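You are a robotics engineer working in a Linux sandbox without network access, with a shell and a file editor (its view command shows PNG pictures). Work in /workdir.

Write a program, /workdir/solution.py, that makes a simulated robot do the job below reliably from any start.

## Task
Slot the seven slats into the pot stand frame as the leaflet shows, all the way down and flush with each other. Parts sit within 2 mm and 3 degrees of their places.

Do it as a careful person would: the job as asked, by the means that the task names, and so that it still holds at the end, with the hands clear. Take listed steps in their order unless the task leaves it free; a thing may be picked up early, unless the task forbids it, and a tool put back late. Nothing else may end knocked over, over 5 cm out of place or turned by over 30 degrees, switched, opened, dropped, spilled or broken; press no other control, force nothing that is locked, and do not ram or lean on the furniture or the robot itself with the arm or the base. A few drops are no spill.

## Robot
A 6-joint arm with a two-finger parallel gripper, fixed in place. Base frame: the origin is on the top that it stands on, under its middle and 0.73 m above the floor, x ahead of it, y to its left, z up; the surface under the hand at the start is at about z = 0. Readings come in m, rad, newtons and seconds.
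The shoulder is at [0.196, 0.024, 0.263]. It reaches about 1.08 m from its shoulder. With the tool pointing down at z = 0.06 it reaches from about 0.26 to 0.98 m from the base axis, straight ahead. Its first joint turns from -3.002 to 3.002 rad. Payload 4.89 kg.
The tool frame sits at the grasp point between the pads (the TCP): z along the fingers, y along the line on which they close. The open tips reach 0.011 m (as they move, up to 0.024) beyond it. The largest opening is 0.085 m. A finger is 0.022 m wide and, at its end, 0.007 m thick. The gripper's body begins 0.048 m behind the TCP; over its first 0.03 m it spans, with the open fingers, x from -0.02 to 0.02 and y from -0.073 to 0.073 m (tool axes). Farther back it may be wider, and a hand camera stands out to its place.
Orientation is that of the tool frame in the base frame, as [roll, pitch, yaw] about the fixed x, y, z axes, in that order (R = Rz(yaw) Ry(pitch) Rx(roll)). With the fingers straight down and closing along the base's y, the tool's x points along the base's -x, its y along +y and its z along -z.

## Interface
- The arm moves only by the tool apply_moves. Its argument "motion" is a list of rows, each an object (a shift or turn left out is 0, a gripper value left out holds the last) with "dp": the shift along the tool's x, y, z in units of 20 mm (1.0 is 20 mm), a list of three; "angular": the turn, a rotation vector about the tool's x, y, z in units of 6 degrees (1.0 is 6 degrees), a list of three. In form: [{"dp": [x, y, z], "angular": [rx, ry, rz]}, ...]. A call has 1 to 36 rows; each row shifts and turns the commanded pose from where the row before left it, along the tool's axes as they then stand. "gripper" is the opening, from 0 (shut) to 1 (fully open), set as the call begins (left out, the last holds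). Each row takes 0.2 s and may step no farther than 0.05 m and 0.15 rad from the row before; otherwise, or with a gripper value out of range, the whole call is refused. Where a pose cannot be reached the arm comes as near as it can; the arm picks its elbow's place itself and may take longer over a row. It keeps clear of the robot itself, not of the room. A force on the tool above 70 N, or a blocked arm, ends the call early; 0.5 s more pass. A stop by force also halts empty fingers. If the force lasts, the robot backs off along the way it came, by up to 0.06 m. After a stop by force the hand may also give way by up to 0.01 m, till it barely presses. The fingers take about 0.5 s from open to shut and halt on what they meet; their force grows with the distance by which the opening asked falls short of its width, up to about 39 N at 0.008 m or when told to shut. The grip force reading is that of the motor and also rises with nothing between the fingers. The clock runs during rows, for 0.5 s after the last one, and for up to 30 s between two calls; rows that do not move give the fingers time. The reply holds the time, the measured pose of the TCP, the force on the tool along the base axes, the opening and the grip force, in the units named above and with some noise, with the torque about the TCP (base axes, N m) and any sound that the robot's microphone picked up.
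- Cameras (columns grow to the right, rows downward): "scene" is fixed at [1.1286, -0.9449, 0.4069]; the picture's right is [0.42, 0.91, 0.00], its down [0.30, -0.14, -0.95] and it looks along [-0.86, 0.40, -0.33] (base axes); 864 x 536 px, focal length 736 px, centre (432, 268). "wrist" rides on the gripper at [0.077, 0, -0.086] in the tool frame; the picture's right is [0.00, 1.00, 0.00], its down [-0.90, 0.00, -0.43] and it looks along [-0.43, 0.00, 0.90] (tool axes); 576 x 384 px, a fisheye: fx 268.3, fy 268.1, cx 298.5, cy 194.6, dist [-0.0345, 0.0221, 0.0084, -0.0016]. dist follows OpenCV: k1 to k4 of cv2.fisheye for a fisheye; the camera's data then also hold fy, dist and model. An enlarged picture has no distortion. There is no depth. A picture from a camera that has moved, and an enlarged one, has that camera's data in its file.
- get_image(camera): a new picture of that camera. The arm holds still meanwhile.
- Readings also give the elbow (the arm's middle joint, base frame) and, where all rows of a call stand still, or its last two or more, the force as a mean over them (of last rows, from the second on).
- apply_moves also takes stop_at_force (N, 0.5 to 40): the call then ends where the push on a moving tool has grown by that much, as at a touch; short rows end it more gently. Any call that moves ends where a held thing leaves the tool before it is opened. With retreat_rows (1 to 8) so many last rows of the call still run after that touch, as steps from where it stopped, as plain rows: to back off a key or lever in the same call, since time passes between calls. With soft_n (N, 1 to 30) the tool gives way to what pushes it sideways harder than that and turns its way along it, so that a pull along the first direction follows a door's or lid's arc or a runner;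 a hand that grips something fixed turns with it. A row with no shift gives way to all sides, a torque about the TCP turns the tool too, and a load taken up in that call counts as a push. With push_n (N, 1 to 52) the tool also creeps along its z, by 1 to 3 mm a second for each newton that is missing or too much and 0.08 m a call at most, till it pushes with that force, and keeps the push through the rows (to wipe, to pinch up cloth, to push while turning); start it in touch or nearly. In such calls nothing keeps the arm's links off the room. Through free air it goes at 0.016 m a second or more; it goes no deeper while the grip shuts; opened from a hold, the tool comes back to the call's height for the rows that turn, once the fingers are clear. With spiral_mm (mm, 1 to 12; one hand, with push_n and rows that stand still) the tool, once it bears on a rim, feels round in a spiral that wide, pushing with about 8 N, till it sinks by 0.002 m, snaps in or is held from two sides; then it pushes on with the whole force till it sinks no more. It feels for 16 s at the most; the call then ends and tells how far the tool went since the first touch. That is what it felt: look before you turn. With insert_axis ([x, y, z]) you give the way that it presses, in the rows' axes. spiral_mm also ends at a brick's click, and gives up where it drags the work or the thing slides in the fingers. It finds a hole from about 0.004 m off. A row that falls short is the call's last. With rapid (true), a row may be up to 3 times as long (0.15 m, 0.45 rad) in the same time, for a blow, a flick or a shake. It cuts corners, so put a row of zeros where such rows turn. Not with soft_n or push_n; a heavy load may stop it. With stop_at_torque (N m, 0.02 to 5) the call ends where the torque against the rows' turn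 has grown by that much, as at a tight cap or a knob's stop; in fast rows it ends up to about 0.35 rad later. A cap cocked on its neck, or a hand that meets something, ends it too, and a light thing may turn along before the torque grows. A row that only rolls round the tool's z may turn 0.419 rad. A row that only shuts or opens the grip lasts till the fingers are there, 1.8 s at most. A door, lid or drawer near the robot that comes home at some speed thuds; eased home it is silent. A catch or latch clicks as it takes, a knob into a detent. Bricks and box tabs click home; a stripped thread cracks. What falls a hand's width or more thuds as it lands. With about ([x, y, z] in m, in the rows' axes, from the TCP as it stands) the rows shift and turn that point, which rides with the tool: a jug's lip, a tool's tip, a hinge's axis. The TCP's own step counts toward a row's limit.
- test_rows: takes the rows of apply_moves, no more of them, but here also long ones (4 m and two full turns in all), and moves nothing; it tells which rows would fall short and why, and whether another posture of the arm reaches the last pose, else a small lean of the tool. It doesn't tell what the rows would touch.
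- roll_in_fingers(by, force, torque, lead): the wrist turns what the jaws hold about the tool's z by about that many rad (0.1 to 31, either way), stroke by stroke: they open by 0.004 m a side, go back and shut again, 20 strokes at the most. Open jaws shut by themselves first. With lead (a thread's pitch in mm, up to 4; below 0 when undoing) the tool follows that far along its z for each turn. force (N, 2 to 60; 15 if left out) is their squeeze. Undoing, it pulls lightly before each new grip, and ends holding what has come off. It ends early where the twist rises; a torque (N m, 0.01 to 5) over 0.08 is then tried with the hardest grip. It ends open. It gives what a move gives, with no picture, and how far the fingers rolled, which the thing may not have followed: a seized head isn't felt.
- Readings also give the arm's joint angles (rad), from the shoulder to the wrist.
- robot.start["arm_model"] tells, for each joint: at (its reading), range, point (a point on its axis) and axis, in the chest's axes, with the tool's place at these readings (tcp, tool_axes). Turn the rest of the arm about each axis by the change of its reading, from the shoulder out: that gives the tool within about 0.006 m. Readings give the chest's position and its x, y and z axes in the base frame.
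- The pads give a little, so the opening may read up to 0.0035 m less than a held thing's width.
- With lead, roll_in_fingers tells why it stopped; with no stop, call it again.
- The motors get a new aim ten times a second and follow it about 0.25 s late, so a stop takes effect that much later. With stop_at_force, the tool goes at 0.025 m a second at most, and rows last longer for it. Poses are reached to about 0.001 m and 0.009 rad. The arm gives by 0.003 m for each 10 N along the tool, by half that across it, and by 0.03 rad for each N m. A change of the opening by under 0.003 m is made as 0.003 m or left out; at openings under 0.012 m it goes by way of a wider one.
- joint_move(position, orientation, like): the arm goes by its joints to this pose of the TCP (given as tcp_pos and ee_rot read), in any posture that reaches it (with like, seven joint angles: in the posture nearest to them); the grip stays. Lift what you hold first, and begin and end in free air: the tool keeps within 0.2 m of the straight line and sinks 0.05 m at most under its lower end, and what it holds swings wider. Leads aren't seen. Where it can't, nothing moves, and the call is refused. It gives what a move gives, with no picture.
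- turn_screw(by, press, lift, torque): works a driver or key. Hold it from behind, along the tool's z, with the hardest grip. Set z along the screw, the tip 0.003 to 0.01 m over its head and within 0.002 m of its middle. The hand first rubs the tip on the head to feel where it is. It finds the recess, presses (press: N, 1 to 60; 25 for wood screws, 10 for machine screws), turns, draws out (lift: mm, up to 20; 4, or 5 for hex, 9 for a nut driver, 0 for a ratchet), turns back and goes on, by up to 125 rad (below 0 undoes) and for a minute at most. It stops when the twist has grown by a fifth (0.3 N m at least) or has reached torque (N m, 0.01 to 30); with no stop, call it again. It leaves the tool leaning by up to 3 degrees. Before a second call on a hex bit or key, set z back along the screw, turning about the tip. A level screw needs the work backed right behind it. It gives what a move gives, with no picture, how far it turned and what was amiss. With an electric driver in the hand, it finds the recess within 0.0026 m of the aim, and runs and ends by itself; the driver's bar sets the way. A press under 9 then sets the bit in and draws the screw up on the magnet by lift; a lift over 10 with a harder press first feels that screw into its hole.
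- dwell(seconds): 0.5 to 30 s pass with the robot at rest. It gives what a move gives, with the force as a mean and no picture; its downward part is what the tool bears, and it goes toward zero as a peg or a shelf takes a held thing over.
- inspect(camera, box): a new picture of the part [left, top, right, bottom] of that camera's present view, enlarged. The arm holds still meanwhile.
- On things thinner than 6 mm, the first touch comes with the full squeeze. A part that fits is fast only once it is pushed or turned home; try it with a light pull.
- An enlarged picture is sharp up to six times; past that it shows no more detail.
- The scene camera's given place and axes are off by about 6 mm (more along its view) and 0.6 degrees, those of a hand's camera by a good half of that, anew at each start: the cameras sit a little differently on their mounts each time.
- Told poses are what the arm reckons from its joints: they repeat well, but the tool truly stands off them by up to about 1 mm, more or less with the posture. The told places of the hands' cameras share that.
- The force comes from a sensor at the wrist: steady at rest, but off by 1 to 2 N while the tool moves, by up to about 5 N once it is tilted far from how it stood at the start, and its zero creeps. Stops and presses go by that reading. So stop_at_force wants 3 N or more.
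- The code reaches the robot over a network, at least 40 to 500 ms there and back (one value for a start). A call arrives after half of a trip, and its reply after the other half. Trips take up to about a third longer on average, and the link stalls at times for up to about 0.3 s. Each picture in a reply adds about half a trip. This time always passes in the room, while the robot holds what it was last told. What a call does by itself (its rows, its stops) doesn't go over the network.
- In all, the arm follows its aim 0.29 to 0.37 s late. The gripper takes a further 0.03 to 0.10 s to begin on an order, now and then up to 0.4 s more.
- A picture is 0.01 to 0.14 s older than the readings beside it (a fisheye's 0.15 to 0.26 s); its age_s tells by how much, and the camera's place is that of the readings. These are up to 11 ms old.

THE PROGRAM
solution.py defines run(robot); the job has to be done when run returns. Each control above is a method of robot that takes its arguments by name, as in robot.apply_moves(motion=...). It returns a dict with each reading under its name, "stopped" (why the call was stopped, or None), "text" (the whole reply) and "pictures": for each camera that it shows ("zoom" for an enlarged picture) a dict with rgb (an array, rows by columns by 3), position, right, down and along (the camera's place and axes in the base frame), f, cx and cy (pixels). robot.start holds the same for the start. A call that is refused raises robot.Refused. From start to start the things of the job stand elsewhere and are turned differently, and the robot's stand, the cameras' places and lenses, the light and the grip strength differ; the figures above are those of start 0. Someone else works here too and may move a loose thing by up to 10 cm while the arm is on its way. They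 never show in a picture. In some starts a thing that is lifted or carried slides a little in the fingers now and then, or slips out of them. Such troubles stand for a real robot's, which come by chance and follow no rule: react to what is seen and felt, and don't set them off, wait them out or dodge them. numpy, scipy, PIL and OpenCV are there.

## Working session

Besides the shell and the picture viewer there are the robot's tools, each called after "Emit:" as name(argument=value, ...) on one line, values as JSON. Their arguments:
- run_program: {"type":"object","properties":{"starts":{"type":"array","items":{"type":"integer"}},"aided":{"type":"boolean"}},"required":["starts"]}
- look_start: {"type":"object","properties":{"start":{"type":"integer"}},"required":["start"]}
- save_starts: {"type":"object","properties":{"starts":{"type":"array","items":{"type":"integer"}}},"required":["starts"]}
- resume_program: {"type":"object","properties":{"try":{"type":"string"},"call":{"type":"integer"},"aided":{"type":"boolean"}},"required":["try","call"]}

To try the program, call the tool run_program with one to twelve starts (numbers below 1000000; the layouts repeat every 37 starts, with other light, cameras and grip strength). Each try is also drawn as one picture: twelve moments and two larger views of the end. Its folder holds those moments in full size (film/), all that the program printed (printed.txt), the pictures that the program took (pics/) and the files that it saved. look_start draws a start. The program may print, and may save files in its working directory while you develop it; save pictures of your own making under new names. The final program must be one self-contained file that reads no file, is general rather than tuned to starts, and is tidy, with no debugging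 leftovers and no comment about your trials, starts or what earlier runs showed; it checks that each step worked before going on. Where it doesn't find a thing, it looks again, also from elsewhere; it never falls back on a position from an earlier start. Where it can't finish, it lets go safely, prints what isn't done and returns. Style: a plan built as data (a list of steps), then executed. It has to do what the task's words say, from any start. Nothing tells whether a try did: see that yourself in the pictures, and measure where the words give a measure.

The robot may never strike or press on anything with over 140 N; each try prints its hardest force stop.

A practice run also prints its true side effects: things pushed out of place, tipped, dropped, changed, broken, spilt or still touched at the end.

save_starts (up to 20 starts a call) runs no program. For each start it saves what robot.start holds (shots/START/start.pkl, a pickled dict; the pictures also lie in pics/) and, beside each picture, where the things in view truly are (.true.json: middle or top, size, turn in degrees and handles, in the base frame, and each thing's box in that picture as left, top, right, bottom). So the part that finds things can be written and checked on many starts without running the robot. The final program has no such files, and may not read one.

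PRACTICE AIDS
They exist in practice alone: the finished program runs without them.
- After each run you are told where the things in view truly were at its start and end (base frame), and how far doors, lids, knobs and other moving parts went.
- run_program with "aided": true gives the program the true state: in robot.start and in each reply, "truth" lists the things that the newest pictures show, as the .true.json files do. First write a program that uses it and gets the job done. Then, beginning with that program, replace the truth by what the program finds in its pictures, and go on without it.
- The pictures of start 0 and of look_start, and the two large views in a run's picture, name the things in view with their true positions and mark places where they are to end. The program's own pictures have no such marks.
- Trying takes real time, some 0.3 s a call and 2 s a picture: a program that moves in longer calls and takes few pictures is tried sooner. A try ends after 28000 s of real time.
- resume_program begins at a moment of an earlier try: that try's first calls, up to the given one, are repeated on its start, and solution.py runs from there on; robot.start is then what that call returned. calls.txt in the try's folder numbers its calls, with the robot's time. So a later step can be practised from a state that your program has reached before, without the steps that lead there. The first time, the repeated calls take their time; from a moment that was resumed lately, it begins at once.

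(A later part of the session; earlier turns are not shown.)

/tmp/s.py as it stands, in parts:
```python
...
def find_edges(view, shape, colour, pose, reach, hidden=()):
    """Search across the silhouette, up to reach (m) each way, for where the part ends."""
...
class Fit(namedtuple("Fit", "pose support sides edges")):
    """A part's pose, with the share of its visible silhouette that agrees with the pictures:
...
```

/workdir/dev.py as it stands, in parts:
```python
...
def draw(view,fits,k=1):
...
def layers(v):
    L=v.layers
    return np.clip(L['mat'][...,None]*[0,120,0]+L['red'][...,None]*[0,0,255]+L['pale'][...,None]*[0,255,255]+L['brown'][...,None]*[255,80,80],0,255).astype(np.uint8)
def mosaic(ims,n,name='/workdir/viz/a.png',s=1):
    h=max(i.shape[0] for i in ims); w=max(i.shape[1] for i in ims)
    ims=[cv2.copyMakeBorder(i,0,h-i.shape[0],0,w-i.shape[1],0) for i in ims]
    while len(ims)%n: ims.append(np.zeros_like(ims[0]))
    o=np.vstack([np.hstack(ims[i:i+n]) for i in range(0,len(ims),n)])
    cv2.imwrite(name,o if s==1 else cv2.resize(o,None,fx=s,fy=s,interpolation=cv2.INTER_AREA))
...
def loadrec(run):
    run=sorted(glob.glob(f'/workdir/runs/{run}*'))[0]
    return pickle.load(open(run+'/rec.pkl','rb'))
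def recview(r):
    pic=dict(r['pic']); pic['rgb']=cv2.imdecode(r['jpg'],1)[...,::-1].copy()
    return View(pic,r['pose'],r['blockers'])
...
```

```bash
cd /workdir && grep -v "places\|  view" runs/019_start11/log.txt | grep -n "SLIP\|^=\|>>\|TRUE\|test\|turn_over\|lower" | cut -c1-200 | sed -n 8,150p
```

```text
9:      TRUE short pale slat [423, -526, 10] -153.0 0 [0.0, 0.02]
10:      TRUE short red slat [506, -627, 10] 115.0 0 [0.0, 0.02]
11:  test every row is in reach
29:= look_closely Seat(size='long', colour='red', offset=0) [ 341.12 -723.02   10.      0.      0.     28.  ] 
35:= -> look_closely [ 338.5  -723.17   10.      0.      0.     29.  ]
36:= grasp_points Seat(size='long', colour='red', offset=0) [ 338.5  -723.17   10.      0.      0.     29.  ] 
37:= -> grasp_points [  0. -36.  36. -71.  71.]
38:= pick Seat(size='long', colour='red', offset=0) [ 338.5  -723.17   10.      0.      0.     29.  ] 0.0 
44:= -> pick True
45:= insert Seat(size='long', colour='red', offset=0) 
46:  #28 SLIP go travel [ 246.8  -644.1    72.9   179.51    0.     29.11] stopped in row 9: the held thing left the tool; the commanded pose is now the measured one
47:>> slot in the long red slat: the slat slipped out of the fingers
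51:  test every row is in reach
53:      TRUE long red slat [267, -662, 30] -148.0 0 [0.02, 0.04]
58:= look_closely Seat(size='long', colour='red', offset=0) [ 247.34 -644.03   10.      0.      0.     29.11] {'fallen': True}
60:= -> look_closely None
61:= look_closely Seat(size='long', colour='red', offset=0) [ 270.83 -666.8    10.      0.      0.     32.  ] 
77:= -> look_closely [ 267.62 -661.91   30.82   -0.07   -0.15   31.51]
78:= grasp_points Seat(size='long', colour='red', offset=0) [ 267.62 -661.91   30.82   -0.07   -0.15   31.51] 
79:= -> grasp_points [  0. -36.  36. -71.  71.]
80:= pick Seat(size='long', colour='red', offset=0) [ 267.62 -661.91   30.82   -0.07   -0.15   31.51] 0.0 
86:= -> pick True
87:= find_clearing long 
88:  test every row is in reach
89:= -> find_clearing [ 349.   -358.14   10.      0.      0.    -51.11]
91:  #56 121.6 lower z=32.8 lean=0 err [ -1.03  -0.04 -13.43   0.09   0.04  -0.03] F [-0.9, -0.7, 0.2] M [0.12, -0.12, 0.01] w 12.0 NOT-THERE 
93:= look_closely Seat(size='long', colour='red', offset=0) [ 349.53 -358.92   10.      0.      0.    128.91] {'fallen': True}
96:      TRUE long red slat [349, -359, 10] -51.0 0 [0.0, 0.02]
106:= -> look_closely [ 349.   -358.6    11.02 -179.9    -0.13  128.79]
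107:= turn_over Seat(size='long', colour='red', offset=0) [ 349.   -358.6    11.02 -179.9    -0.13  128.79] 
108:  #63 136.1 turn_over z=110.2 lean=45 err [ 0.23  0.06 -0.05 -0.01 -0.02 -0.01] F [1.1, 2.9, 0.7] M [-0.33, 0.13, 0.24] w 34.4  
109:  #64 139.7 turn_over z=49.4 lean=45 err [ 0.66 -0.11 -0.11  0.    0.09 -0.09] F [0.9, 2.7, 1.0] M [-0.32, 0.08, 0.23] w 34.4  
110:  #65 142.3 turn_over z=30.6 lean=45 err [ 0.03  0.43  0.05  0.    0.18 -0.18] F [1.5, 3.0, 0.5] M [-0.33, 0.16, 0.28] w 34.4  
112:  #67 149.8 turn_over z=170.5 lean=45 err [-0.16  0.46 -0.71 -0.01  0.19  0.01] F [-1.8, -3.1, 0.3] M [0.35, -0.28, 0.14] w 12.0  
113:  #68 151.8 lower z=162.2 lean=45 err [-100.68    0.12 -100.47   -0.      0.08   -0.03] F [-2.1, -2.8, 2.1] M [0.4, -0.34, 0.2] w 12.0 NOT-THERE 
115:  #70 157.9 turn_over z=162.4 lean=45 err [ 0.27  1.65 -0.56 -0.03 -0.09 -0.24] F [0.5, -2.9, -5.6] M [0.26, -0.52, 0.31] w 37.2  
116:  #71 159.1 turn_over z=162.5 lean=45 err  F [0.7, -2.8, -5.3] M [0.23, -0.53, 0.3] w 19.9  
117:  #72 165.3 turn_over z=38.8 lean=45 err [ 0.71  0.92  1.25  0.22 -0.31 -0.01] F [1.4, 3.4, 1.0] M [-0.42, 0.12, 0.31] w 19.9  
118:  #73 167.5 lower z=27.8 lean=45 err [ 6.5   0.79 -4.76  0.22 -0.19 -0.01] F [1.6, 2.4, 1.3] M [-0.24, 0.18, 0.24] w 19.9 NOT-THERE 
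120:  #75 170.7 turn_over z=46.0 lean=45 err [ 0.41  0.21 -0.33  0.22 -0.19 -0.01] F [1.4, 3.8, -0.2] M [-0.35, 0.2, 0.31] w 29.2  
122:  #77 174.7 turn_over z=109.9 lean=0 err [ 0.4   0.45  0.1  -0.02  0.11 -0.06] F [0.1, -0.6, -0.4] M [0.1, 0.03, -0.02] w 29.2  
123:= -> turn_over None
124:= look_closely Seat(size='long', colour='red', offset=0) [ 348.68 -357.37   10.      0.      0.    128.95] {'fallen': True}
126:      TRUE long red slat [349, -357, 6] -51.0 90 [0.0, 0.012]
136:= -> look_closely [ 348.38 -356.31    7.55   86.53   -0.05  128.67]
137:= turn_over Seat(size='long', colour='red', offset=0) [ 348.38 -356.31    7.55   86.53   -0.05  128.67] 
138:  #82 185.8 turn_over z=110.4 lean=45 err [ 0.56  0.11 -0.01 -0.02 -0.08 -0.01] F [1.0, 3.0, 0.8] M [-0.36, 0.11, 0.26] w 34.0  
139:  #83 189.6 turn_over z=45.2 lean=45 err [ 0.19 -0.12 -0.29 -0.08 -0.19 -0.01] F [1.5, 3.2, 0.7] M [-0.37, 0.15, 0.31] w 34.0  
140:  #84 192.2 turn_over z=26.9 lean=45 err [ 0.46  0.01  0.46 -0.16 -0.27 -0.02] F [1.4, 2.6, 0.8] M [-0.3, 0.15, 0.24] w 34.0  
142:  #86 200.0 turn_over z=170.9 lean=45 err [-0.59 -0.45 -0.85 -0.07 -0.09 -0.04] F [0.6, -3.3, -5.2] M [0.29, -0.45, 0.36] w 19.9  
143:  #87 202.0 lower z=161.0 lean=45 err [-99.76  -0.54 -99.86  -0.03  -0.21  -0.12] F [0.2, -3.5, -4.6] M [0.28, -0.62, 0.39] w 19.9 NOT-THERE 
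145:  #89 208.2 turn_over z=161.8 lean=45 err [ 0.58 -0.17 -1.71 -0.31  0.02 -0.11] F [-2.3, -3.1, 1.3] M [0.42, -0.32, 0.18] w 45.1  
146:  #90 209.6 turn_over z=161.9 lean=45 err  F [-2.4, -2.9, 1.4] M [0.37, -0.32, 0.19] w 12.0  
147:  #91 215.8 turn_over z=39.2 lean=45 err [ 0.9   0.62  0.88 -0.1  -0.02  0.19] F [1.4, 2.7, 1.4] M [-0.39, 0.09, 0.26] w 12.0  
148:  #92 217.5 lower z=33.7 lean=45 err [10.51  0.63 -8.92 -0.1  -0.08  0.19] F [1.2, 3.4, 1.4] M [-0.43, 0.08, 0.29] w 12.0 NOT-THERE 
150:  #94 220.5 turn_over z=50.6 lean=45 err [-0.75  0.36  0.35 -0.1   0.03  0.19] F [0.8, 3.0, 0.4] M [-0.33, 0.11, 0.23] w 21.2  
152:  #96 224.4 turn_over z=110.1 lean=0 err [ 0.18  0.43 -0.1  -0.09 -0.29  0.  ] F [-0.2, -0.4, -1.0] M [0.06, -0.06, -0.03] w 21.2  
153:= -> turn_over None
154:= look_closely Seat(size='long', colour='red', offset=0) [ 348.4  -354.9    10.      0.      0.    128.46] {'fallen': True}
156:      TRUE long red slat [348, -355, 10] -51.0 0 [0.0, 0.02]
166:= -> look_closely [ 348.   -355.09   10.      0.      0.    128.51]
167:= grasp_points Seat(size='long', colour='red', offset=0) [ 348.   -355.09   10.      0.      0.    128.51] 
168:= -> grasp_points [  0. -36.  36. -71.  71.]
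169:= pick Seat(size='long', colour='red', offset=0) [ 348.   -355.09   10.      0.      0.    128.51] 0.0 
175:= -> pick True
176:= insert Seat(size='long', colour='red', offset=0) 
179:      TRUE long red slat [227, -627, 43] -41.0 0 [0.033, 0.054]
186:= -> insert None
187:= press Seat(size='long', colour='red', offset=0) 0 12 
191:= -> press proud -0.3
194:      TRUE long red slat [227, -627, 18] -42.0 0 [0.008, 0.028]
195:= look_closely Seat(size='long', colour='pale', offset=0.036000000000000004) [ 409.21 -766.76   10.      0.      0.     40.  ] 
202:= -> look_closely [ 407.59 -767.54   10.      0.      0.     39.5 ]
203:= grasp_points Seat(size='long', colour='pale', offset=0.036000000000000004) [ 407.59 -767.54   10.      0.      0.     39.5 ] 
204:= -> grasp_points [  0. -36.  36. -71.  71.]
205:= pick Seat(size='long', colour='pale', offset=0.036000000000000004) [ 407.59 -767.54   10.      0.      0.     39.5 ] 0.0 
211:= -> pick True
212:= insert Seat(size='long', colour='pale', offset=0.036000000000000004) 
215:      TRUE long pale slat [202, -653, 42] -42.0 0 [0.032, 0.052]
222:= -> insert None
223:= press Seat(size='long', colour='pale', offset=0.036000000000000004) 0 12 
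227:= -> press proud -0.4
230:      TRUE long pale slat [203, -654, 18] -42.0 0 [0.008, 0.028]
231:= look_closely Seat(size='long', colour='pale', offset=-0.036000000000000004) [ 410.63 -839.14   10.      0.      0.     52.  ] 
238:= -> look_closely [ 410.66 -835.97   10.      0.      0.     49.52]
239:= grasp_points Seat(size='long', colour='pale', offset=-0.036000000000000004) [ 410.66 -835.97   10.      0.      0.     49.52] 
240:= -> grasp_points [  0. -36.  36. -71.  71.]
241:= pick Seat(size='long', colour='pale', offset=-0.036000000000000004) [ 410.66 -835.97   10.      0.      0.     49.52] 0.0 
247:= -> pick True
248:= insert Seat(size='long', colour='pale', offset=-0.036000000000000004) 
249:  #148 SLIP go travel [ 352.4  -769.     71.3   179.68    0.     50.19] stopped in row 7: the held thing left the tool; the commanded pose is now the measured one
250:>> slot in the second long pale slat: the slat slipped out of the fingers
254:  test every row is in reach
256:      TRUE long pale slat [353, -778, 6] -136.0 90 [0.0, 0.012]
261:= look_closely Seat(size='long', colour='pale', offset=-0.036000000000000004) [ 352.27 -769.35   10.      0.      0.     50.19] {'fallen': True}
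273:= -> look_closely [ 352.32 -777.42    6.13  -91.26    0.36   43.8 ]
274:= grasp_points Seat(size='long', colour='pale', offset=-0.036000000000000004) [ 352.32 -777.42    6.13  -91.26    0.36   43.8 ] 
275:= -> grasp_points [  0. -36.  36. -71.  71.]
276:= pick Seat(size='long', colour='pale', offset=-0.036000000000000004) [ 352.32 -777.42    6.13  -91.26    0.36   43.8 ] 0.0 
282:= -> pick True
283:= find_clearing long 
284:  test every row is in reach
285:= -> find_clearing [ 374.2 -389.2   10.     0.     0.   -51.1]
287:  #174 401.4 lower z=28.2 lean=0 err [-0.84 -0.41 -9.04 -0.03 -0.07  0.22] F [-0.4, -0.1, 0.5] M [-0.05, -0.13, 0.0] w 19.9 NOT-THERE 
289:= look_closely Seat(size='long', colour='pale', offset=-0.036000000000000004) [ 374.46 -390.15   10.      0.      0.    128.69] {'fallen': True}
292:      TRUE long pale slat [374, -390, 6] -51.0 90 [0.0, 0.012]
302:= -> look_closely [ 373.93 -389.83    6.98  -90.42   -0.1   128.61]
303:= turn_over Seat(size='long', colour='pale', offset=-0.036000000000000004) [ 373.93 -389.83    6.98  -90.42   -0.1   128.61] 
304:  #181 415.8 turn_over z=109.3 lean=45 err [ 0.03 -0.21  1.02 -0.04 -0.02 -0.05] F [1.2, 3.5, 0.3] M [-0.36, 0.15, 0.3] w 34.4  
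305:  #182 419.6 turn_over z=44.0 lean=45 err [ 0.11  0.25  1.32 -0.04 -0.08 -0.05] F [0.7, 2.8, 0.6] M [-0.32, 0.09, 0.22] w 34.4  
306:  #183 422.0 turn_over z=27.1 lean=45 err [-0.28  0.7   1.08 -0.08 -0.16 -0.1 ] F [1.5, 3.0, 0.4] M [-0.33, 0.17, 0.29] w 34.4  
308:  #185 429.5 turn_over z=169.3 lean=45 err [ 1.21 -0.52 -0.39  0.06  0.08  0.1 ] F [-1.7, -3.2, 1.2] M [0.46, -0.3, 0.11] w 19.9  
309:  #186 431.4 lower z=162.0 lean=45 err [ -99.77   -0.21 -101.27    0.13    0.02    0.1 ] F [-1.4, -3.2, 1.9] M [0.38, -0.25, 0.09] w 19.9 NOT-THERE 
311:  #188 437.6 turn_over z=162.6 lean=45 err [-1.31 -0.4   0.46  0.29 -0.09  0.09] F [-0.4, -3.0, -6.4] M [0.25, -0.7, 0.34] w 45.1  
312:  #189 439.0 turn_over z=162.6 lean=45 err  F [-0.7, -2.8, -5.4] M [0.24, -0.66, 0.32] w 12.0  
313:  #190 445.1 turn_over z=39.0 lean=45 err [-0.36  0.63 -0.1   0.08  0.21 -0.17] F [0.9, 3.1, 0.4] M [-0.36, 0.08, 0.26] w 12.0  
314:  #191 447.1 lower z=30.4 lean=45 err [ 7.01  0.73 -7.76  0.12  0.09 -0.21] F [0.8, 3.5, 1.7] M [-0.43, 0.07, 0.27] w 12.0 NOT-THERE 
316:  #193 450.1 turn_over z=48.0 lean=45 err [-0.14 -0.14 -0.03  0.12  0.09 -0.21] F [1.4, 4.1, -0.4] M [-0.36, 0.21, 0.33] w 21.2  
318:  #195 454.0 turn_over z=110.4 lean=0 err [-0.11 -0.13 -0.4  -0.21 -0.11  0.15] F [0.4, -0.1, -0.3] M [0.01, 0.03, -0.01] w 21.2  
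319:= -> turn_over None
320:= look_closely Seat(size='long', colour='pale', offset=-0.036000000000000004) [ 374.57 -389.96   10.      0.      0.    128.85] {'fallen': True}
322:      TRUE long pale slat [374, -389, 10] -52.0 0 [0.0, 0.02]
336:= -> look_closely [ 374.05 -388.95   10.      0.      0.    128.37]
337:= grasp_points Seat(size='long', colour='pale', offset=-0.036000000000000004) [ 374.05 -388.95   10.      0.      0.    128.37] 
338:= -> grasp_points [  0. -36.  36. -71.  71.]
339:= pick Seat(size='long', colour='pale', offset=-0.036000000000000004) [ 374.05 -388.95   10.      0.      0.    128.37] 0.0 
345:= -> pick True
346:= insert Seat(size='long', colour='pale', offset=-0.036000000000000004) 
349:      TRUE long pale slat [251, -601, 44] -42.0 0 [0.034, 0.054]
357:= -> insert None
358:= press Seat(size='long', colour='pale', offset=-0.036000000000000004) 0 12 
362:= -> press proud -0.6
365:      TRUE long pale slat [250, -600, 18] -42.0 0 [0.008, 0.028]
366:= look_closely Seat(size='short', colour='pale', offset=0.018000000000000002) [ 136.8  -416.99   10.      0.      0.     68.  ] 
373:= -> look_closely [ 136.98 -423.46   10.      0.      0.     66.29]
374:= grasp_points Seat(size='short', colour='pale', offset=0.018000000000000002) [ 136.98 -423.46   10.      0.      0.     66.29] 
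375:= -> grasp_points [  0. -18.  18. -53.  53.]
376:= pick Seat(size='short', colour='pale', offset=0.018000000000000002) [ 136.98 -423.46   10.      0.      0.     66.29] 0.0 
382:= -> pick True
383:= insert Seat(size='short', colour='pale', offset=0.018000000000000002) 
384:  #227 SLIP go travel [ 159.5  -472.2    76.6  -179.91    0.17   66.63] stopped in row 4: the held thing left the tool; the commanded pose is now the measured one
385:>> slot in the first short pale slat: the slat slipped out of the fingers
389:  test every row is in reach
```

```bash
cd /workdir && awk '/^= place .*red.*-0.054/{p=1} p' runs/019_start18/log.txt | grep -v "places" | cut -c1-230 | head -130
```

```text
(no output)
```

```bash
cd /workdir && awk '/look_closely.*247.34/{p=1} p' runs/019_start11/log.txt | cut -c1-210 | head -75
```

```text
= look_closely Seat(size='long', colour='red', offset=0) [ 247.34 -644.03   10.      0.      0.     29.11] {'fallen': True}
  #41 84.8 travel z=109.9 lean=0 err [-0.23  0.25  0.1   0.03 -0.23 -0.11] F [0.0, -0.1, -0.1] M [0.0, 0.01, 0.0] w 85.3  
  view 15 look_along look_closely
    places long red [(0.25, 311, -572, 103), (0.13, 299, -586, 96), (0.1, 285, -666, 31), (0.04, 313, -554, 103), (0.01, 181, -652, 135), (0.01, 199, -648, 147)]
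    places long red [(0.26, 313, -564, 103), (0.18, 301, -578, 96), (0.02, 287, -592, 79), (0.02, 285, -660, 28), (0.02, 315, -546, 103), (0.01, 207, -650, 164)]
    places long red [(0.25, 309, -558, 100), (0.19, 295, -574, 91), (0.04, 281, -592, 75), (0.01, 223, -626, 159), (0.01, 315, -540, 103), (0.01, 269, -652, 24)]
= -> look_closely None
    places long red [(0.48, 270, -666, 31), (0.17, 314, -560, 103), (0.09, 302, -576, 96), (0.09, 170, -768, 63), (0.07, 256, -678, 28), (0.06, 26, -750, 12)]
= look_closely Seat(size='long', colour='red', offset=0) [ 270.83 -666.8    10.      0.      0.     32.  ] 
  #43 90.0 rise z=110.0 lean=0 err [-0.23  0.25  0.    0.03 -0.23 -0.11] F [0.0, -0.2, 0.2] M [0.02, 0.01, 0.0] w 85.3  
  #44 91.7 travel z=109.7 lean=0 err [-0.33  0.55  0.3   0.09 -0.17  0.03] F [0.2, 0.5, -0.5] M [-0.06, 0.02, -0.01] w 85.3  
  view 16 look_along look_closely
    places long red [(0.52, 264, -668, 28), (0.34, 242, -690, 28), (0.3, 282, -666, 36), (0.21, 312, -564, 103), (0.11, 298, -580, 96), (0.04, 160, -730, 24)]
    fit <genexpr> long red sup 0.71 [0.   1.   0.55 0.97] n 120 at [ 270.06 -667.3    10.66    0.      0.     31.48] chg [ 5.32 -1.14  0.66  0.    0.    3.48]
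    fit <genexpr> long red sup 0.55 [0.   0.86 0.9  0.04] n 109 at [ 272.31 -669.99    5.9    90.      0.     31.46] chg [ 6.04 -0.1   4.57  0.    3.46  0.  ]
    fit <genexpr> long red sup 0.55 [1.   0.   0.53 0.59] n 115 at [ 254.31 -677.11   10.55  180.      0.     31.5 ] chg [-13.2    2.4   -0.55   0.     0.    -3.5 ]
    fit <genexpr> long red sup 0.37 [0.2  1.   0.67 0.02] n 118 at [ 270.96 -667.55    5.43  -90.      0.     31.5 ] chg [ 6.    0.57 -1.78  0.   -3.5  -0.  ]
    places long red [(0.52, 264, -668, 28), (0.34, 242, -690, 28), (0.3, 282, -666, 36), (0.21, 312, -564, 103), (0.11, 298, -580, 96), (0.04, 160, -730, 24)]
    places long red [(0.79, 266, -664, 28), (0.21, 308, -564, 100), (0.2, 250, -674, 36), (0.18, 162, -716, 15), (0.12, 296, -578, 91), (0.12, 284, -658, 36)]
    places long red [(0.88, 264, -662, 31), (0.21, 170, -708, 15), (0.19, 298, -570, 91), (0.12, 280, -652, 28), (0.1, 314, -560, 103), (0.05, 288, -588, 79)]
  #46 96.9 travel z=109.8 lean=0 err [ 0.16 -0.04  0.2  -0.21  0.11  0.03] F [0.1, -0.3, -0.6] M [0.05, 0.01, 0.0] w 85.3  
  view 17 look_along look_closely
    places long red [(0.21, 256, -668, 31), (0.19, 306, -562, 100), (0.15, 274, -666, 36), (0.1, 244, -682, 28), (0.07, 292, -578, 91), (0.04, 154, -722, 15)]
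    places long red [(0.56, 260, -664, 31), (0.23, 308, -562, 100), (0.12, 160, -716, 15), (0.11, 296, -576, 91), (0.1, 276, -654, 28), (0.06, 248, -680, 28)]
    places long red [(0.85, 264, -662, 31), (0.21, 310, -560, 100), (0.15, 164, -710, 19), (0.12, 298, -574, 91), (0.1, 280, -652, 28), (0.06, 284, -590, 75)]
    fit <genexpr> long red sup 0.87 [1.   1.   0.98 0.99] n 345 at [ 267.63 -661.91   30.82   -0.07   -0.15   31.51] chg [ 2.84 -0.73 -3.18 -0.07 -0.15 -0.49]
    fit <genexpr> long red sup 0.57 [0.42 0.88 0.79 0.58] n 246 at [ 269.34 -665.06   30.27   92.66    0.05   31.55] chg [ 2.62  0.27  4.31  2.66 -0.45 -0.05]
    fit <genexpr> long red sup 0.81 [1.   1.   0.85 0.89] n 346 at [ 267.59 -662.04   30.28  179.97   -0.09   31.51] chg [ 2.74  0.82  3.72 -0.03  0.09  0.49]
    fit <genexpr> long red sup 0.53 [0.57 0.8  0.53 0.58] n 224 at [ 265.22 -658.41   34.3   -91.89   -0.75   31.53] chg [ 2.65 -4.3   3.52 -1.89  0.47 -0.75]
    fit <genexpr> long red sup 0.88 [1.   1.   0.98 0.99] n 345 at [ 267.62 -661.91   30.82   -0.07   -0.15   31.51] chg [ 7.29 -1.15  8.82 -0.07 -0.15 -0.49]
    fit <genexpr> long red sup 0.57 [0.17 0.94 0.72 0.59] n 243 at [ 269.33 -665.12   30.09   92.29   -0.05   31.55] chg [ 7.04 12.09  4.78  2.29 -0.45  0.05]
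    fit <genexpr> long red sup 0.81 [1.   1.   0.85 0.89] n 346 at [ 267.59 -662.04   30.28  179.97   -0.08   31.51] chg [ 7.19  1.24 -8.28 -0.03  0.08  0.49]
    fit <genexpr> long red sup 0.53 [0.57 0.8  0.52 0.59] n 224 at [ 265.25 -658.44   34.18  -91.5    -0.68   31.51] chg [  7.11 -16.18   3.05  -1.5    0.49  -0.68]
= -> look_closely [ 267.62 -661.91   30.82   -0.07   -0.15   31.51]
= grasp_points Seat(size='long', colour='red', offset=0) [ 267.62 -661.91   30.82   -0.07   -0.15   31.51] 
= -> grasp_points [  0. -36.  36. -71.  71.]
= pick Seat(size='long', colour='red', offset=0) [ 267.62 -661.91   30.82   -0.07   -0.15   31.51] 0.0 
  #48 102.3 pick z=78.0 lean=0 err [-0.59 -0.25  0.12 -0.21  0.11 -0.  ] F [-0.5, -0.3, -0.2] M [0.06, -0.08, 0.01] w 20.4  
  view 18 pick g
    fit pick long red sup 0.98 [1. 1. 1. 1.] n 234 at [ 267.2  -662.03   30.3    -0.07   -0.15   31.53] chg [-0.42  0.12 -0.52 -0.    0.    0.01]
  #50 104.8 pick z=52.6 lean=0 err [-0.7  -0.29  0.64  0.   -0.06  0.01] F [0.3, 0.0, -0.3] M [0.0, 0.04, -0.01] w 20.4  
  #51 105.9 close_on z=52.9 lean=0 err  F [0.2, 0.0, 0.3] M [0.0, 0.03, 0.01] w 12.0  
  #52 107.1 rise z=71.9 lean=0 err [-0.29  0.19  0.74  0.   -0.06  0.01] F [0.4, -0.5, -1.3] M [0.07, 0.04, -0.01] w 12.0  
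= -> pick True
= find_clearing long 
  test every row is in reach
= -> find_clearing [ 349.   -358.14   10.      0.      0.    -51.11]
  #55 116.6 travel z=70.7 lean=0 err [-0.35  0.18  1.38  0.09  0.04 -0.03] F [0.2, -0.4, -1.3] M [0.07, 0.01, -0.01] w 12.0  
  #56 121.6 lower z=32.8 lean=0 err [ -1.03  -0.04 -13.43   0.09   0.04  -0.03] F [-0.9, -0.7, 0.2] M [0.12, -0.12, 0.01] w 12.0 NOT-THERE 
  #57 122.8 release z=32.8 lean=0 err  F [-0.6, -0.5, -0.2] M [0.06, -0.09, 0.01] w 21.2  
= look_closely Seat(size='long', colour='red', offset=0) [ 349.53 -358.92   10.      0.      0.    128.91] {'fallen': True}
  #58 124.8 rise z=110.2 lean=0 err [ 0.5   0.02 -0.2   0.09  0.04 -0.03] F [0.4, -0.7, -0.5] M [0.09, 0.04, -0.01] w 21.2  
  #59 126.8 travel z=110.0 lean=0 err [ 0.28 -0.08  0.    0.09 -0.29  0.11] F [0.1, -0.2, -0.9] M [0.04, 0.01, -0.01] w 85.3  
      TRUE long red slat [349, -359, 10] -51.0 0 [0.0, 0.02]
  view 19 look_along look_closely
    places long red [(0.95, 353, -358, 127), (0.26, 317, -402, 75), (0.26, 309, -370, 91), (0.11, 363, -374, 132), (0.09, 327, -422, 67), (0.07, 339, -346, 127)]
    places long red [(0.94, 347, -356, 127), (0.25, 303, -372, 91), (0.19, 313, -406, 75), (0.07, 323, -422, 67), (0.01, 333, -438, 56), (0.01, 315, -388, 84)]
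    places long red [(0.44, 341, -356, 127), (0.22, 307, -398, 79), (0.21, 299, -372, 91), (0.04, 317, -414, 72), (0.0, 327, -430, 60), (0.0, 417, -474, 115)]
  #61 131.2 travel z=109.7 lean=0 err [ 0.28 -0.23  0.3  -0.09 -0.    0.12] F [-1.0, -0.8, 0.1] M [0.11, -0.15, 0.0] w 85.3  
  view 20 look_along look_closely
    places long red [(0.88, 351, -360, 127), (0.23, 307, -372, 91), (0.15, 315, -402, 75), (0.12, 333, -444, 56), (0.1, 323, -422, 67), (0.09, 345, -458, 44)]
    places long red [(0.97, 347, -356, 127), (0.25, 305, -370, 91), (0.23, 313, -402, 75), (0.12, 321, -420, 67), (0.06, 327, -438, 60), (0.03, 339, -452, 44)]
    places long red [(0.27, 343, -354, 127), (0.2, 307, -396, 79), (0.13, 301, -372, 91), (0.08, 317, -412, 72), (0.01, 327, -428, 60), (0.0, 341, -444, 39)]
    fit <genexpr> long red sup 0.83 [1.   1.   1.01 0.99] n 324 at [ 348.8  -358.55   12.11    0.37   -0.08  128.83] chg [-2.07  0.01 -9.89  0.37 -0.08  0.83]
    fit <genexpr> long red sup 0.53 [0.67 0.79 0.59 0.68] n 212 at [ 352.34 -356.45   11.34   89.82    1.03  128.95] chg [-2.59 -6.66  4.08 -0.2   0.95 -1.03]
    fit <genexpr> long red sup 0.84 [1.   1.   0.93 0.91] n 329 at [ 349.   -358.6    11.02 -179.9    -0.13  128.79] chg [-2.23  0.13 10.98  0.1   0.13 -0.79]
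    fit <genexpr> long red sup 0.58 [0.58 0.71 0.56 0.66] n 204 at [ 345.75 -361.53   14.67  -89.15   -0.44  128.79] chg [-2.54  3.33  4.25  0.85 -0.79 -0.44]
    fit <genexpr> long red sup 0.84 [1.   1.   1.01 0.99] n 324 at [ 348.8  -358.55   12.1     0.37   -0.09  128.83] chg [ 3.55  0.69  2.1   0.37 -0.09  0.83]
    fit <genexpr> long red sup 0.54 [0.67 0.79 0.59 0.68] n 212 at [ 352.33 -356.45   11.35   89.9     1.02  128.95] chg [ 3.03  5.35  3.38 -0.12  0.95 -1.02]
    fit <genexpr> long red sup 0.84 [1.   1.   0.93 0.91] n 329 at [ 349.   -358.6    11.01 -179.9    -0.13  128.78] chg [ 3.39 -0.56 -1.01  0.1   0.13 -0.78]
    fit <genexpr> long red sup 0.58 [0.58 0.71 0.57 0.66] n 205 at [ 345.74 -361.54   14.57  -88.96   -0.5   128.79] chg [ 3.08 -8.57  4.94  1.05 -0.79 -0.5 ]
= -> look_closely [ 349.   -358.6    11.02 -179.9    -0.13  128.79]
= turn_over Seat(size='long', colour='red', offset=0) [ 349.   -358.6    11.02 -179.9    -0.13  128.79] 
  #63 136.1 turn_over z=110.2 lean=45 err [ 0.23  0.06 -0.05 -0.01 -0.02 -0.01] F [1.1, 2.9, 0.7] M [-0.33, 0.13, 0.24] w 34.4  
  #64 139.7 turn_over z=49.4 lean=45 err [ 0.66 -0.11 -0.11  0.    0.09 -0.09] F [0.9, 2.7, 1.0] M [-0.32, 0.08, 0.23] w 34.4  
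```

```bash
cd /workdir && awk "/^= look_closely.*short.*red.*offset=-0.054/{p=1} p" runs/019_start18/log.txt | grep -v "places" | cut -c1-200 | head -150
```

```text
= look_closely Seat(size='short', colour='red', offset=-0.054000000000000006) [ 397.16 -436.66   10.      0.      0.    112.  ] 
  #150 305.4 rise z=109.6 lean=0 err [-0.11 -0.3   0.4   0.09  0.11 -0.13] F [0.2, -0.1, -0.7] M [-0.01, 0.02, -0.02] w 85.2  
  #151 309.5 travel z=109.5 lean=0 err [-0.64 -0.65  0.5   0.09 -0.11 -0.01] F [-0.5, -0.3, 0.0] M [0.03, -0.06, -0.01] w 85.2  
  view 33 look_along look_closely
    fit <genexpr> short red sup 0.97 [1.   1.   1.   0.98] n 117 at [ 395.05 -443.32    9.52    0.      0.    113.7 ] chg [ 2.78  3.32 -0.48  0.    0.    1.7 ]
    fit <genexpr> short red sup 0.64 [0.   0.83 0.21 0.93] n 82 at [ 393.51 -444.35    5.87   90.      0.    113.66] chg [ 2.41 -0.13 -5.13  0.    1.66  0.  ]
    fit <genexpr> short red sup 0.58 [0.5  0.8  1.   0.31] n 105 at [ 399.07 -441.78    9.49  180.      0.    113.45] chg [ 2.7   0.99  0.51  0.    0.   -1.45]
    fit <genexpr> short red sup 0.44 [0.17 0.86 0.04 0.81] n 82 at [ 399.15 -442.2     6.16  -90.      0.    113.82] chg [ 2.29 -0.16 -0.91  0.   -1.82  0.  ]
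= -> look_closely [ 395.05 -443.32   10.      0.      0.    113.7 ]
= grasp_points Seat(size='short', colour='red', offset=-0.054000000000000006) [ 395.05 -443.32   10.      0.      0.    113.7 ] 
= -> grasp_points [  0. -18.  18. -53.  53.]
= pick Seat(size='short', colour='red', offset=-0.054000000000000006) [ 395.05 -443.32   10.      0.      0.    113.7 ] 0.0 
  #153 314.6 pick z=61.3 lean=0 err [ 0.33 -0.45  0.5   0.21 -0.   -0.21] F [0.1, -0.3, -0.1] M [0.05, 0.02, 0.0] w 20.8  
  view 34 pick g
    fit pick short red sup 1.00 [1. 1. 1. 1.] n 191 at [ 394.63 -442.81    9.69    0.      0.    113.64] chg [ 0.63  0.17 -0.31  0.    0.   -0.05]
  #155 316.9 pick z=37.0 lean=0 err [-0.75 -1.05  0.3   0.   -0.23  0.05] F [0.5, 0.2, 0.6] M [-0.03, 0.09, 0.02] w 20.8  
  #156 318.1 close_on z=36.9 lean=0 err  F [0.5, 0.3, 0.9] M [-0.05, 0.09, 0.02] w 12.0  
  #157 319.4 rise z=76.4 lean=0 err [-0.57 -0.97  0.9   0.   -0.12  0.05] F [0.3, -0.3, -0.9] M [0.04, 0.05, -0.02] w 12.0  
= -> pick True
= insert Seat(size='short', colour='red', offset=-0.054000000000000006) 
  #158 325.2 travel z=75.9 lean=0 err [-0.57 -1.21  1.   -0.09  0.   -0.13] F [0.8, 0.4, 0.0] M [-0.05, 0.13, -0.02] w 12.0  
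  #159 327.0 sight_seat z=70.2 lean=0 err [-0.85 -1.24  0.71 -0.09  0.   -0.13] F [0.6, 0.7, 0.3] M [-0.09, 0.12, 0.02] w 12.0  
      TRUE short red slat [246, -702, 43] 141.0 0 [0.033, 0.054]
  view 35 sight_seat insert
    fit sight_seat short red sup 0.87 [1.   0.83 0.91 0.9 ] n 129 at [ 244.49 -700.27   43.78   -0.13    1.57  140.73] chg [ 2.66  0.22  0.48 -0.04  1.57  0.13]
    fit sight_seat frame brown sup 1.00 [1. 1. 1. 1.] n 190 at [ 281.39 -658.64   10.29    0.      0.     50.56] chg [ 0.16 -0.17  0.29  0.    0.    0.09]
  #161 328.8 line_up z=67.4 lean=1 err [-0.45 -1.32  0.89  0.08 -0.13 -0.3 ] F [-0.5, 0.2, 0.4] M [-0.01, -0.07, -0.01] w 12.0  
  #162 330.4 line_up z=67.5 lean=1 err [-0.26 -1.22  0.89  0.15 -0.2   0.01] F [0.3, 1.1, 0.2] M [-0.17, 0.03, 0.03] w 12.0  
  #163 334.3 insert z=55.3 lean=1 err [ 0.02 -1.92 -1.83  0.15 -0.31  0.01] F [-0.7, 0.6, 5.2] M [-0.16, -0.12, -0.01] w 12.0  
  slide [ 250.4  -703.4    55.4  -179.91   -1.2   140.32] [-0.2, 2.6, 7.5] None
  #165 339.7 insert z=73.5 lean=1 err [ 0.62  0.99  2.84  0.04 -0.2  -0.1 ] F [0.5, -0.2, -0.7] M [0.03, 0.09, -0.03] w 12.0  
  #166 341.4 sight_seat z=67.2 lean=1 err [ 0.59  0.36  3.13  0.05 -0.13  0.11] F [-0.2, -0.1, 0.5] M [0.02, -0.03, 0.02] w 12.0  
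      TRUE short red slat [249, -701, 41] 140.0 1 [0.029, 0.052]
  view 36 sight_seat insert
    fit sight_seat short red sup 0.84 [1.   0.86 0.89 0.88] n 128 at [ 245.85 -698.96   42.46    0.02    2.88  140.38] chg [ 1.23  0.07  1.58 -0.03  2.74 -0.07]
    fit sight_seat frame brown sup 0.99 [1.   1.   1.   0.99] n 191 at [ 281.47 -658.69   10.37    0.      0.     50.43] chg [ 0.01 -0.09  0.37  0.    0.   -0.14]
  #168 343.0 line_up z=66.2 lean=4 err [ 0.57  0.84  2.76  0.2   0.08 -0.29] F [0.3, 0.4, 0.4] M [-0.05, 0.06, -0.01] w 12.0  
  #169 344.6 line_up z=65.4 lean=4 err [ 0.33  0.76  3.34  0.24  0.19 -0.04] F [-0.4, 0.5, 0.3] M [-0.06, -0.03, -0.01] w 12.0  
  #170 348.1 insert z=56.3 lean=4 err [-0.01  0.07  0.11  0.24 -0.27 -0.04] F [-0.8, 2.3, 6.1] M [-0.17, -0.2, 0.06] w 12.0  
  slide [ 253.2  -705.4    55.5  -179.68   -3.72  140.2 ] [-0.4, 0.5, 6.0] None
  #172 352.9 release z=55.4 lean=4 err  F [-0.2, 0.0, 0.3] M [0.02, -0.01, 0.0] w 18.9  
= -> insert None
= press Seat(size='short', colour='red', offset=-0.054000000000000006) 0 12 
  #173 353.9 rise z=67.1 lean=4 err [-0.23 -0.    3.19  0.23  0.19  0.07] F [0.5, 0.1, -0.2] M [0.0, 0.09, -0.01] w 18.9  
  #174 355.2 press z=67.2 lean=0 err [ 0.16 -0.24  3.1  -0.09  0.17  0.11] F [0.9, -0.4, -0.6] M [0.08, 0.14, -0.02] w 0.0  
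  #175 357.5 press z=62.8 lean=0 err [  0.02  -0.25 -22.5   -0.09   0.17   0.11] F [0.5, 0.1, 1.5] M [-0.06, 0.03, 0.0] w 0.0 NOT-THERE 
= -> press proud 10.5
= press Seat(size='short', colour='red', offset=-0.054000000000000006) -0.052500000000000005 22 
  #176 358.5 rise z=70.1 lean=0 err [ 0.24  0.45  0.2  -0.09  0.17  0.11] F [0.4, 0.5, 0.0] M [-0.08, 0.08, -0.02] w 0.0  
  #177 360.0 press z=69.9 lean=0 err [ 0.09  0.52  0.4  -0.09  0.17  0.11] F [0.2, 1.6, 0.0] M [-0.24, 0.06, -0.01] w 0.0  
  #178 363.1 press z=63.8 lean=0 err [ -0.1    0.29 -23.5   -0.09   0.17   0.11] F [-0.2, 0.6, 1.8] M [-0.04, -0.02, 0.02] w 0.0 NOT-THERE 
= -> press proud 11.5
= press Seat(size='short', colour='red', offset=-0.054000000000000006) 0.052500000000000005 22 
  #179 364.1 rise z=69.8 lean=0 err [-0.01  0.14  0.5  -0.09  0.17  0.11] F [0.1, 1.1, -0.4] M [-0.15, 0.04, -0.02] w 0.0  
  #180 366.1 press z=70.0 lean=0 err [ 0.57  0.53  0.3   0.32 -0.   -0.35] F [1.3, -0.8, 0.3] M [0.13, 0.17, 0.0] w 0.0  
  #181 369.5 press z=61.4 lean=0 err [  0.64  -0.18 -21.1    0.21  -0.12  -0.35] F [1.0, 1.1, 2.9] M [-0.09, 0.09, 0.01] w 0.0 NOT-THERE 
= -> press proud 9.1
= press Seat(size='short', colour='red', offset=-0.054000000000000006) 0 22 
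  #182 370.5 rise z=69.5 lean=0 err [ 0.1   0.44  0.8   0.32 -0.   -0.35] F [1.1, 0.4, -0.1] M [-0.06, 0.17, -0.03] w 0.0  
  #183 372.1 press z=69.4 lean=0 err [-0.54  0.33  0.9   0.21  0.23  0.11] F [0.1, 0.2, 0.2] M [-0.03, 0.0, 0.0] w 0.0  
  #184 375.2 press z=62.8 lean=0 err [ -0.09   0.09 -22.5    0.21  -0.11   0.11] F [0.0, 0.7, 1.4] M [-0.06, 0.04, 0.01] w 0.0 NOT-THERE 
= -> press proud 10.5
>> slot in the second short red slat: the slat is not all the way down
  #185 376.8 rise z=108.9 lean=0 err [ 0.13  0.15  1.1   0.21 -0.11  0.11] F [0.1, -0.3, -0.2] M [0.04, 0.01, -0.02] w 0.0  
  #186 377.9 withdraw z=108.7 lean=0 err [-0.37 -0.12  1.3   0.21 -0.11  0.06] F [-0.1, -0.1, -0.2] M [0.0, -0.02, 0.01] w 85.2  
  #187 380.5 rise z=239.0 lean=0 err [-0.26  0.54  1.    0.21 -0.11  0.06] F [1.0, -0.1, 0.0] M [0.02, 0.13, -0.01] w 85.2  
  test every row is in reach
  #189 383.0 spot_frame z=239.1 lean=0 err [ 0.11  0.59  0.9   0.21 -0.11  0.07] F [0.3, 0.4, 0.0] M [-0.05, 0.06, -0.01] w 85.2  
      TRUE long pale slat [309, -683, 18] -130.0 0 [0.008, 0.028]
      TRUE long red slat [281, -660, 18] 50.0 0 [0.008, 0.028]
      TRUE long pale slat [253, -637, 18] 50.0 0 [0.008, 0.028]
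      TRUE short red slat [315, -618, 18] 140.0 0 [0.008, 0.028]
      TRUE short pale slat [292, -646, 18] 140.0 0 [0.008, 0.028]
      TRUE short red slat [250, -704, 29] 140.0 1 [0.017, 0.04]
  view 37 spot_frame find_frame
    fit spot_frame frame brown sup 1.00 [1. 1. 1. 1.] n 154 at [ 281.96 -658.61    9.73    0.      0.     50.49] chg [ 0.36 -0.33 -0.27  0.    0.   -1.51]
  #191 388.2 survey z=238.8 lean=0 err [ 0.12 -0.23  1.2  -0.03 -0.11  0.21] F [0.7, 0.6, 0.3] M [-0.07, 0.11, -0.01] w 85.2  
  view 38 survey take_stock
  #193 392.9 survey z=238.7 lean=0 err [-0.    0.36  1.3   0.09  0.11 -0.07] F [0.4, 0.9, -0.2] M [-0.14, 0.05, -0.01] w 85.2  
  view 39 survey take_stock
  #195 397.6 survey z=238.5 lean=0 err [-0.4  -0.36  1.5   0.09 -0.11  0.1 ] F [0.3, 0.2, -0.1] M [-0.03, 0.04, -0.01] w 85.2  
  view 40 survey take_stock
= look_closely Seat(size='short', colour='red', offset=-0.054000000000000006) [ 247.76 -701.44   10.      0.      0.    140.28] {'fallen': True}
  #197 402.7 travel z=108.8 lean=0 err [ 0.39 -0.16  1.2   0.09 -0.   -0.09] F [0.2, 0.0, 0.3] M [-0.01, 0.04, 0.01] w 85.2  
  view 41 look_along look_closely
  #199 405.6 rise z=108.8 lean=0 err [ 0.39 -0.16  1.2   0.09 -0.   -0.09] F [0.2, 0.3, 0.4] M [-0.05, 0.03, 0.0] w 85.2  
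  #200 407.5 travel z=108.6 lean=0 err [ 0.41 -0.31  1.4   0.09  0.    0.2 ] F [0.7, 0.7, 0.0] M [-0.11, 0.09, -0.01] w 85.2  
  view 42 look_along look_closely
    fit <genexpr> short red sup 0.90 [1.   0.9  0.88 0.98] n 233 at [ 250.71 -703.78   29.47   -1.53    1.06  140.32] chg [ 0.34 -1.88 -4.53 -1.53  1.06  0.32]
    fit <genexpr> short red sup 0.52 [0.77 0.69 0.57 0.48] n 144 at [ 248.6  -706.99   29.85   84.77    1.94  140.24] chg [-0.11 -0.15 -1.93 -5.24  0.24 -1.94]
    fit <genexpr> short red sup 0.71 [1.   0.9  0.8  0.81] n 204 at [ 250.77 -703.33   30.88  179.58   -0.07  140.02] chg [ 0.58  2.26  3.12 -0.42  0.07 -0.02]
    fit <genexpr> short red sup 0.57 [0.67 0.6  0.64 0.61] n 158 at [ 253.09 -700.15   33.55  -89.84    0.12  140.04] chg [ 0.85 -3.55 -6.19  0.16 -0.04  0.12]
    fit <genexpr> short red sup 0.90 [1.   0.9  0.88 0.98] n 233 at [ 250.71 -703.78   29.47   -1.54    1.06  140.32] chg [ 5.97 -2.37  7.47 -1.54  1.06  0.32]
    fit <genexpr> short red sup 0.52 [0.77 0.69 0.57 0.48] n 144 at [ 248.6  -706.99   29.84   84.78    1.93  140.24] chg [ 5.52 11.84 -1.44 -5.23  0.24 -1.93]
    fit <genexpr> short red sup 0.65 [1.   0.8  0.79 0.77] n 200 at [ 250.73 -703.51   30.45  178.81    0.29  140.1 ] chg [ 6.13  2.59 -8.45 -1.19 -0.29 -0.1 ]
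    fit <genexpr> short red sup 0.57 [0.67 0.6  0.64 0.62] n 158 at [ 253.09 -700.14   33.57  -89.82    0.11  140.03] chg [  6.49 -15.57  -6.69   0.18  -0.03   0.11]
= -> look_closely [ 250.71 -703.78   29.47   -1.53    1.06  140.32]
= grasp_points Seat(size='short', colour='red', offset=-0.054000000000000006) [ 250.71 -703.78   29.47   -1.53    1.06  140.32] 
= -> grasp_points [  0. -18.  18. -53.  53.]
= pick Seat(size='short', colour='red', offset=-0.054000000000000006) [ 250.71 -703.78   29.47   -1.53    1.06  140.32] 0.0 
  #202 412.5 pick z=80.0 lean=0 err [ 0.45  0.02  1.27  0.09 -0.   -0.05] F [0.2, 0.1, 0.2] M [-0.03, 0.04, 0.01] w 20.8  
  view 43 pick g
    fit pick short red sup 0.93 [1. 1. 1. 1.] n 160 at [ 250.69 -704.04   28.99   -1.53    1.06  140.35] chg [-0.15  0.23 -0.48  0.    0.    0.03]
  #204 414.6 pick z=56.4 lean=0 err [ 0.47  0.45  1.14  0.18 -0.   -0.08] F [0.4, 0.2, 0.6] M [-0.03, 0.06, 0.02] w 20.8  
  #205 415.8 close_on z=56.3 lean=0 err  F [0.1, 0.2, 0.5] M [-0.02, 0.02, 0.02] w 12.0  
  #206 417.0 rise z=77.9 lean=0 err [ 0.52  0.66  1.47  0.18 -0.   -0.08] F [0.3, 0.1, -0.1] M [-0.01, 0.05, -0.01] w 12.0  
= -> pick True
= find_clearing short 
  test every row is in reach
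= -> find_clearing [ 299.53 -438.89   10.      0.      0.    -41.38]
  #208 422.1 travel z=75.8 lean=1 err [ 0.    0.09  1.02 -0.09  0.14  0.03] F [0.0, 0.2, 0.4] M [-0.05, 0.0, 0.0] w 12.0  
  #209 427.0 lower z=37.2 lean=1 err [  1.3   -0.35 -17.68  -0.09   0.14   0.03] F [0.4, 0.0, 1.7] M [-0.02, 0.05, -0.01] w 12.0 NOT-THERE 
  #210 428.1 release z=37.2 lean=1 err  F [0.6, -0.1, 1.3] M [0.01, 0.09, -0.01] w 20.8  
= look_closely Seat(size='short', colour='red', offset=-0.054000000000000006) [ 298.55 -438.44   10.      0.      0.    138.6 ] {'fallen': True}
  #211 429.9 rise z=109.8 lean=1 err [ 0.07 -0.07  0.2  -0.09  0.14  0.03] F [0.0, 0.3, -0.3] M [-0.04, 0.02, -0.02] w 20.8  
  #212 431.9 travel z=110.2 lean=0 err [ 0.68  0.05 -0.2   0.32  0.17 -0.  ] F [0.9, 0.6, 0.0] M [-0.08, 0.13, 0.0] w 85.2  
      TRUE short red slat [298, -439, 10] 139.0 0 [0.0, 0.02]
  view 44 look_along look_closely
  #214 435.5 travel z=110.0 lean=0 err [ 0.17  0.05  0.    0.09 -0.11 -0.09] F [0.2, 0.3, 0.1] M [-0.06, 0.02, 0.0] w 85.2  
  view 45 look_along look_closely
    fit <genexpr> short red sup 0.97 [1.   1.   1.   0.98] n 265 at [ 298.69 -438.87   10.15    0.77   -0.18  138.68] chg [ -3.2    0.49 -11.85   0.77  -0.18  -1.32]
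    fit <genexpr> short red sup 0.61 [0.58 0.67 0.66 0.64] n 169 at [ 295.76 -441.74   14.58   89.06   -0.84  138.87] chg [-2.8  -3.42 -4.57 -0.96 -1.13  0.84]
    fit <genexpr> short red sup 0.67 [0.   0.89 0.93 0.71] n 247 at [ 298.85 -438.41   19.78 -177.31    9.06  139.35] chg [-3.03 -0.04  2.22  2.69 -9.06  0.65]
    fit <genexpr> short red sup 0.54 [0.73 0.77 0.45 0.75] n 168 at [ 301.53 -436.31   10.75  -85.8     0.46  138.7 ] chg [-3.73  7.25 -3.3   4.21  1.3   0.46]
    fit <genexpr> short red sup 0.97 [1.   1.   1.   0.98] n 265 at [ 298.69 -438.87   10.15    0.77   -0.18  138.68] chg [ 3.97  1.28  0.15  0.77 -0.18 -1.32]
    fit <genexpr> short red sup 0.62 [0.58 0.73 0.66 0.64] n 170 at [ 295.73 -441.72   14.62   88.95   -0.83  138.87] chg [ 4.4   8.62 -5.37 -1.07 -1.13  0.83]
    fit <genexpr> short red sup 0.76 [1.   1.   0.93 0.83] n 248 at [ 298.29 -439.32   12.59  178.95   -0.57  138.78] chg [ 3.98 -1.88 -2.59 -1.05  0.57  1.22]
    fit <genexpr> short red sup 0.54 [0.73 0.77 0.45 0.75] n 168 at [ 301.54 -436.31   10.73  -85.86    0.46  138.7 ] chg [ 3.43 -4.73 -2.51  4.15  1.3   0.46]
    fit <genexpr> short red sup 0.97 [1.   1.   1.   0.98] n 265 at [ 298.69 -438.87   10.15    0.77   -0.18  138.68] chg [ -7.55  -0.55 -23.85   0.77  -0.18  -1.32]
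    fit <genexpr> short red sup 0.62 [0.58 0.73 0.66 0.64] n 170 at [ 295.73 -441.72   14.64   88.9    -0.84  138.87] chg [ -7.11 -15.36  -3.54  -1.11  -1.13   0.84]
    fit <genexpr> short red sup 0.74 [0.   0.8  0.97 0.6 ] n 238 at [ 298.75 -437.52   27.23 -176.7    -0.29  138.72] chg [-6.73  1.63  6.77  3.3   0.29  1.28]
    fit <genexpr> short red sup 0.54 [0.73 0.77 0.45 0.75] n 168 at [ 301.53 -436.31   10.77  -85.74    0.45  138.7 ] chg [-8.08 19.23 -4.33  4.27  1.3   0.45]
= -> look_closely [ 298.69 -438.87   10.      0.      0.    138.68]
= grasp_points Seat(size='short', colour='red', offset=-0.054000000000000006) [ 298.69 -438.87   10.      0.      0.    138.68] 
= -> grasp_points [  0. -18.  18. -53.  53.]
= pick Seat(size='short', colour='red', offset=-0.054000000000000006) [ 298.69 -438.87   10.      0.      0.    138.68] 0.0 
  #216 441.1 pick z=62.0 lean=0 err [ 0.6   0.09 -0.2   0.02  0.    0.2 ] F [0.4, -0.1, 0.9] M [0.03, 0.06, 0.01] w 20.8  
  view 46 pick g
    fit pick short red sup 0.99 [1. 1. 1. 1.] n 191 at [ 298.15 -438.59    9.86    0.      0.    138.57] chg [ 0.59  0.15 -0.14  0.    0.   -0.11]
  #218 443.4 pick z=36.8 lean=0 err [ 0.25  0.37 -0.2   0.05  0.    0.29] F [0.9, 0.0, 0.8] M [0.02, 0.14, -0.01] w 20.8  
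  #219 444.6 close_on z=36.7 lean=0 err  F [1.3, 0.2, 0.8] M [-0.01, 0.2, -0.01] w 12.0  
  #220 445.9 rise z=76.7 lean=0 err [ 0.54  0.39 -0.1   0.05  0.    0.29] F [0.6, 0.4, 0.1] M [-0.06, 0.09, -0.02] w 12.0  
= -> pick True
= insert Seat(size='short', colour='red', offset=-0.054000000000000006) 
  #221 450.7 travel z=77.1 lean=0 err [-0.17  0.78 -0.4   0.21 -0.   -0.12] F [0.6, 0.9, 0.4] M [-0.11, 0.1, -0.01] w 12.0  
  #222 452.5 sight_seat z=71.6 lean=0 err [-0.3   0.63 -0.9   0.21 -0.   -0.12] F [0.7, 1.3, 0.6] M [-0.2, 0.12, 0.0] w 12.0  
      TRUE short red slat [248, -700, 45] 141.0 0 [0.034, 0.055]
  view 47 sight_seat insert
    fit sight_seat short red sup 0.79 [1.   0.67 0.9  0.84] n 126 at [ 245.91 -698.52   45.47    0.17    1.61  140.76] chg [ 2.73  0.25  0.57 -0.04  1.61  0.15]
    fit sight_seat frame brown sup 0.99 [1.   1.   1.   0.98] n 191 at [ 281.48 -658.91   10.52    0.      0.     50.55] chg [-0.53  0.18  0.52  0.    0.    0.07]
```

```bash
cd /workdir && cat > t20.py <<'EOF'
from dev import *
ims=[]
for a in sys.argv[1:]:
    run,n,*k=a.split(':'); r=loadrec(run)[int(n)]; v=recview(r)
    fs=[r['fits'][int(i)] for i in k]
    f=[(s,Fit(p,sup,None,[find_edges(v,s,c,p,0,kw.get('hidden',()))])) for s,c,g,aa,kw,p,sup in fs]
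    K=float(os.environ.get('K',1.2))
    ims+= [draw(v,f,K),cv2.resize(layers(v),None,fx=K,fy=K)]
mosaic(ims,int(os.environ.get('N',2)))
EOF
python3 t20.py 019_start18:35:0 019_start18:47:0 && cp viz/a.png viz/b.png && K=1 python3 t20.py 019_start11:15 019_start11:19:0 019_start11:20:0
```

```text
(no output)
```

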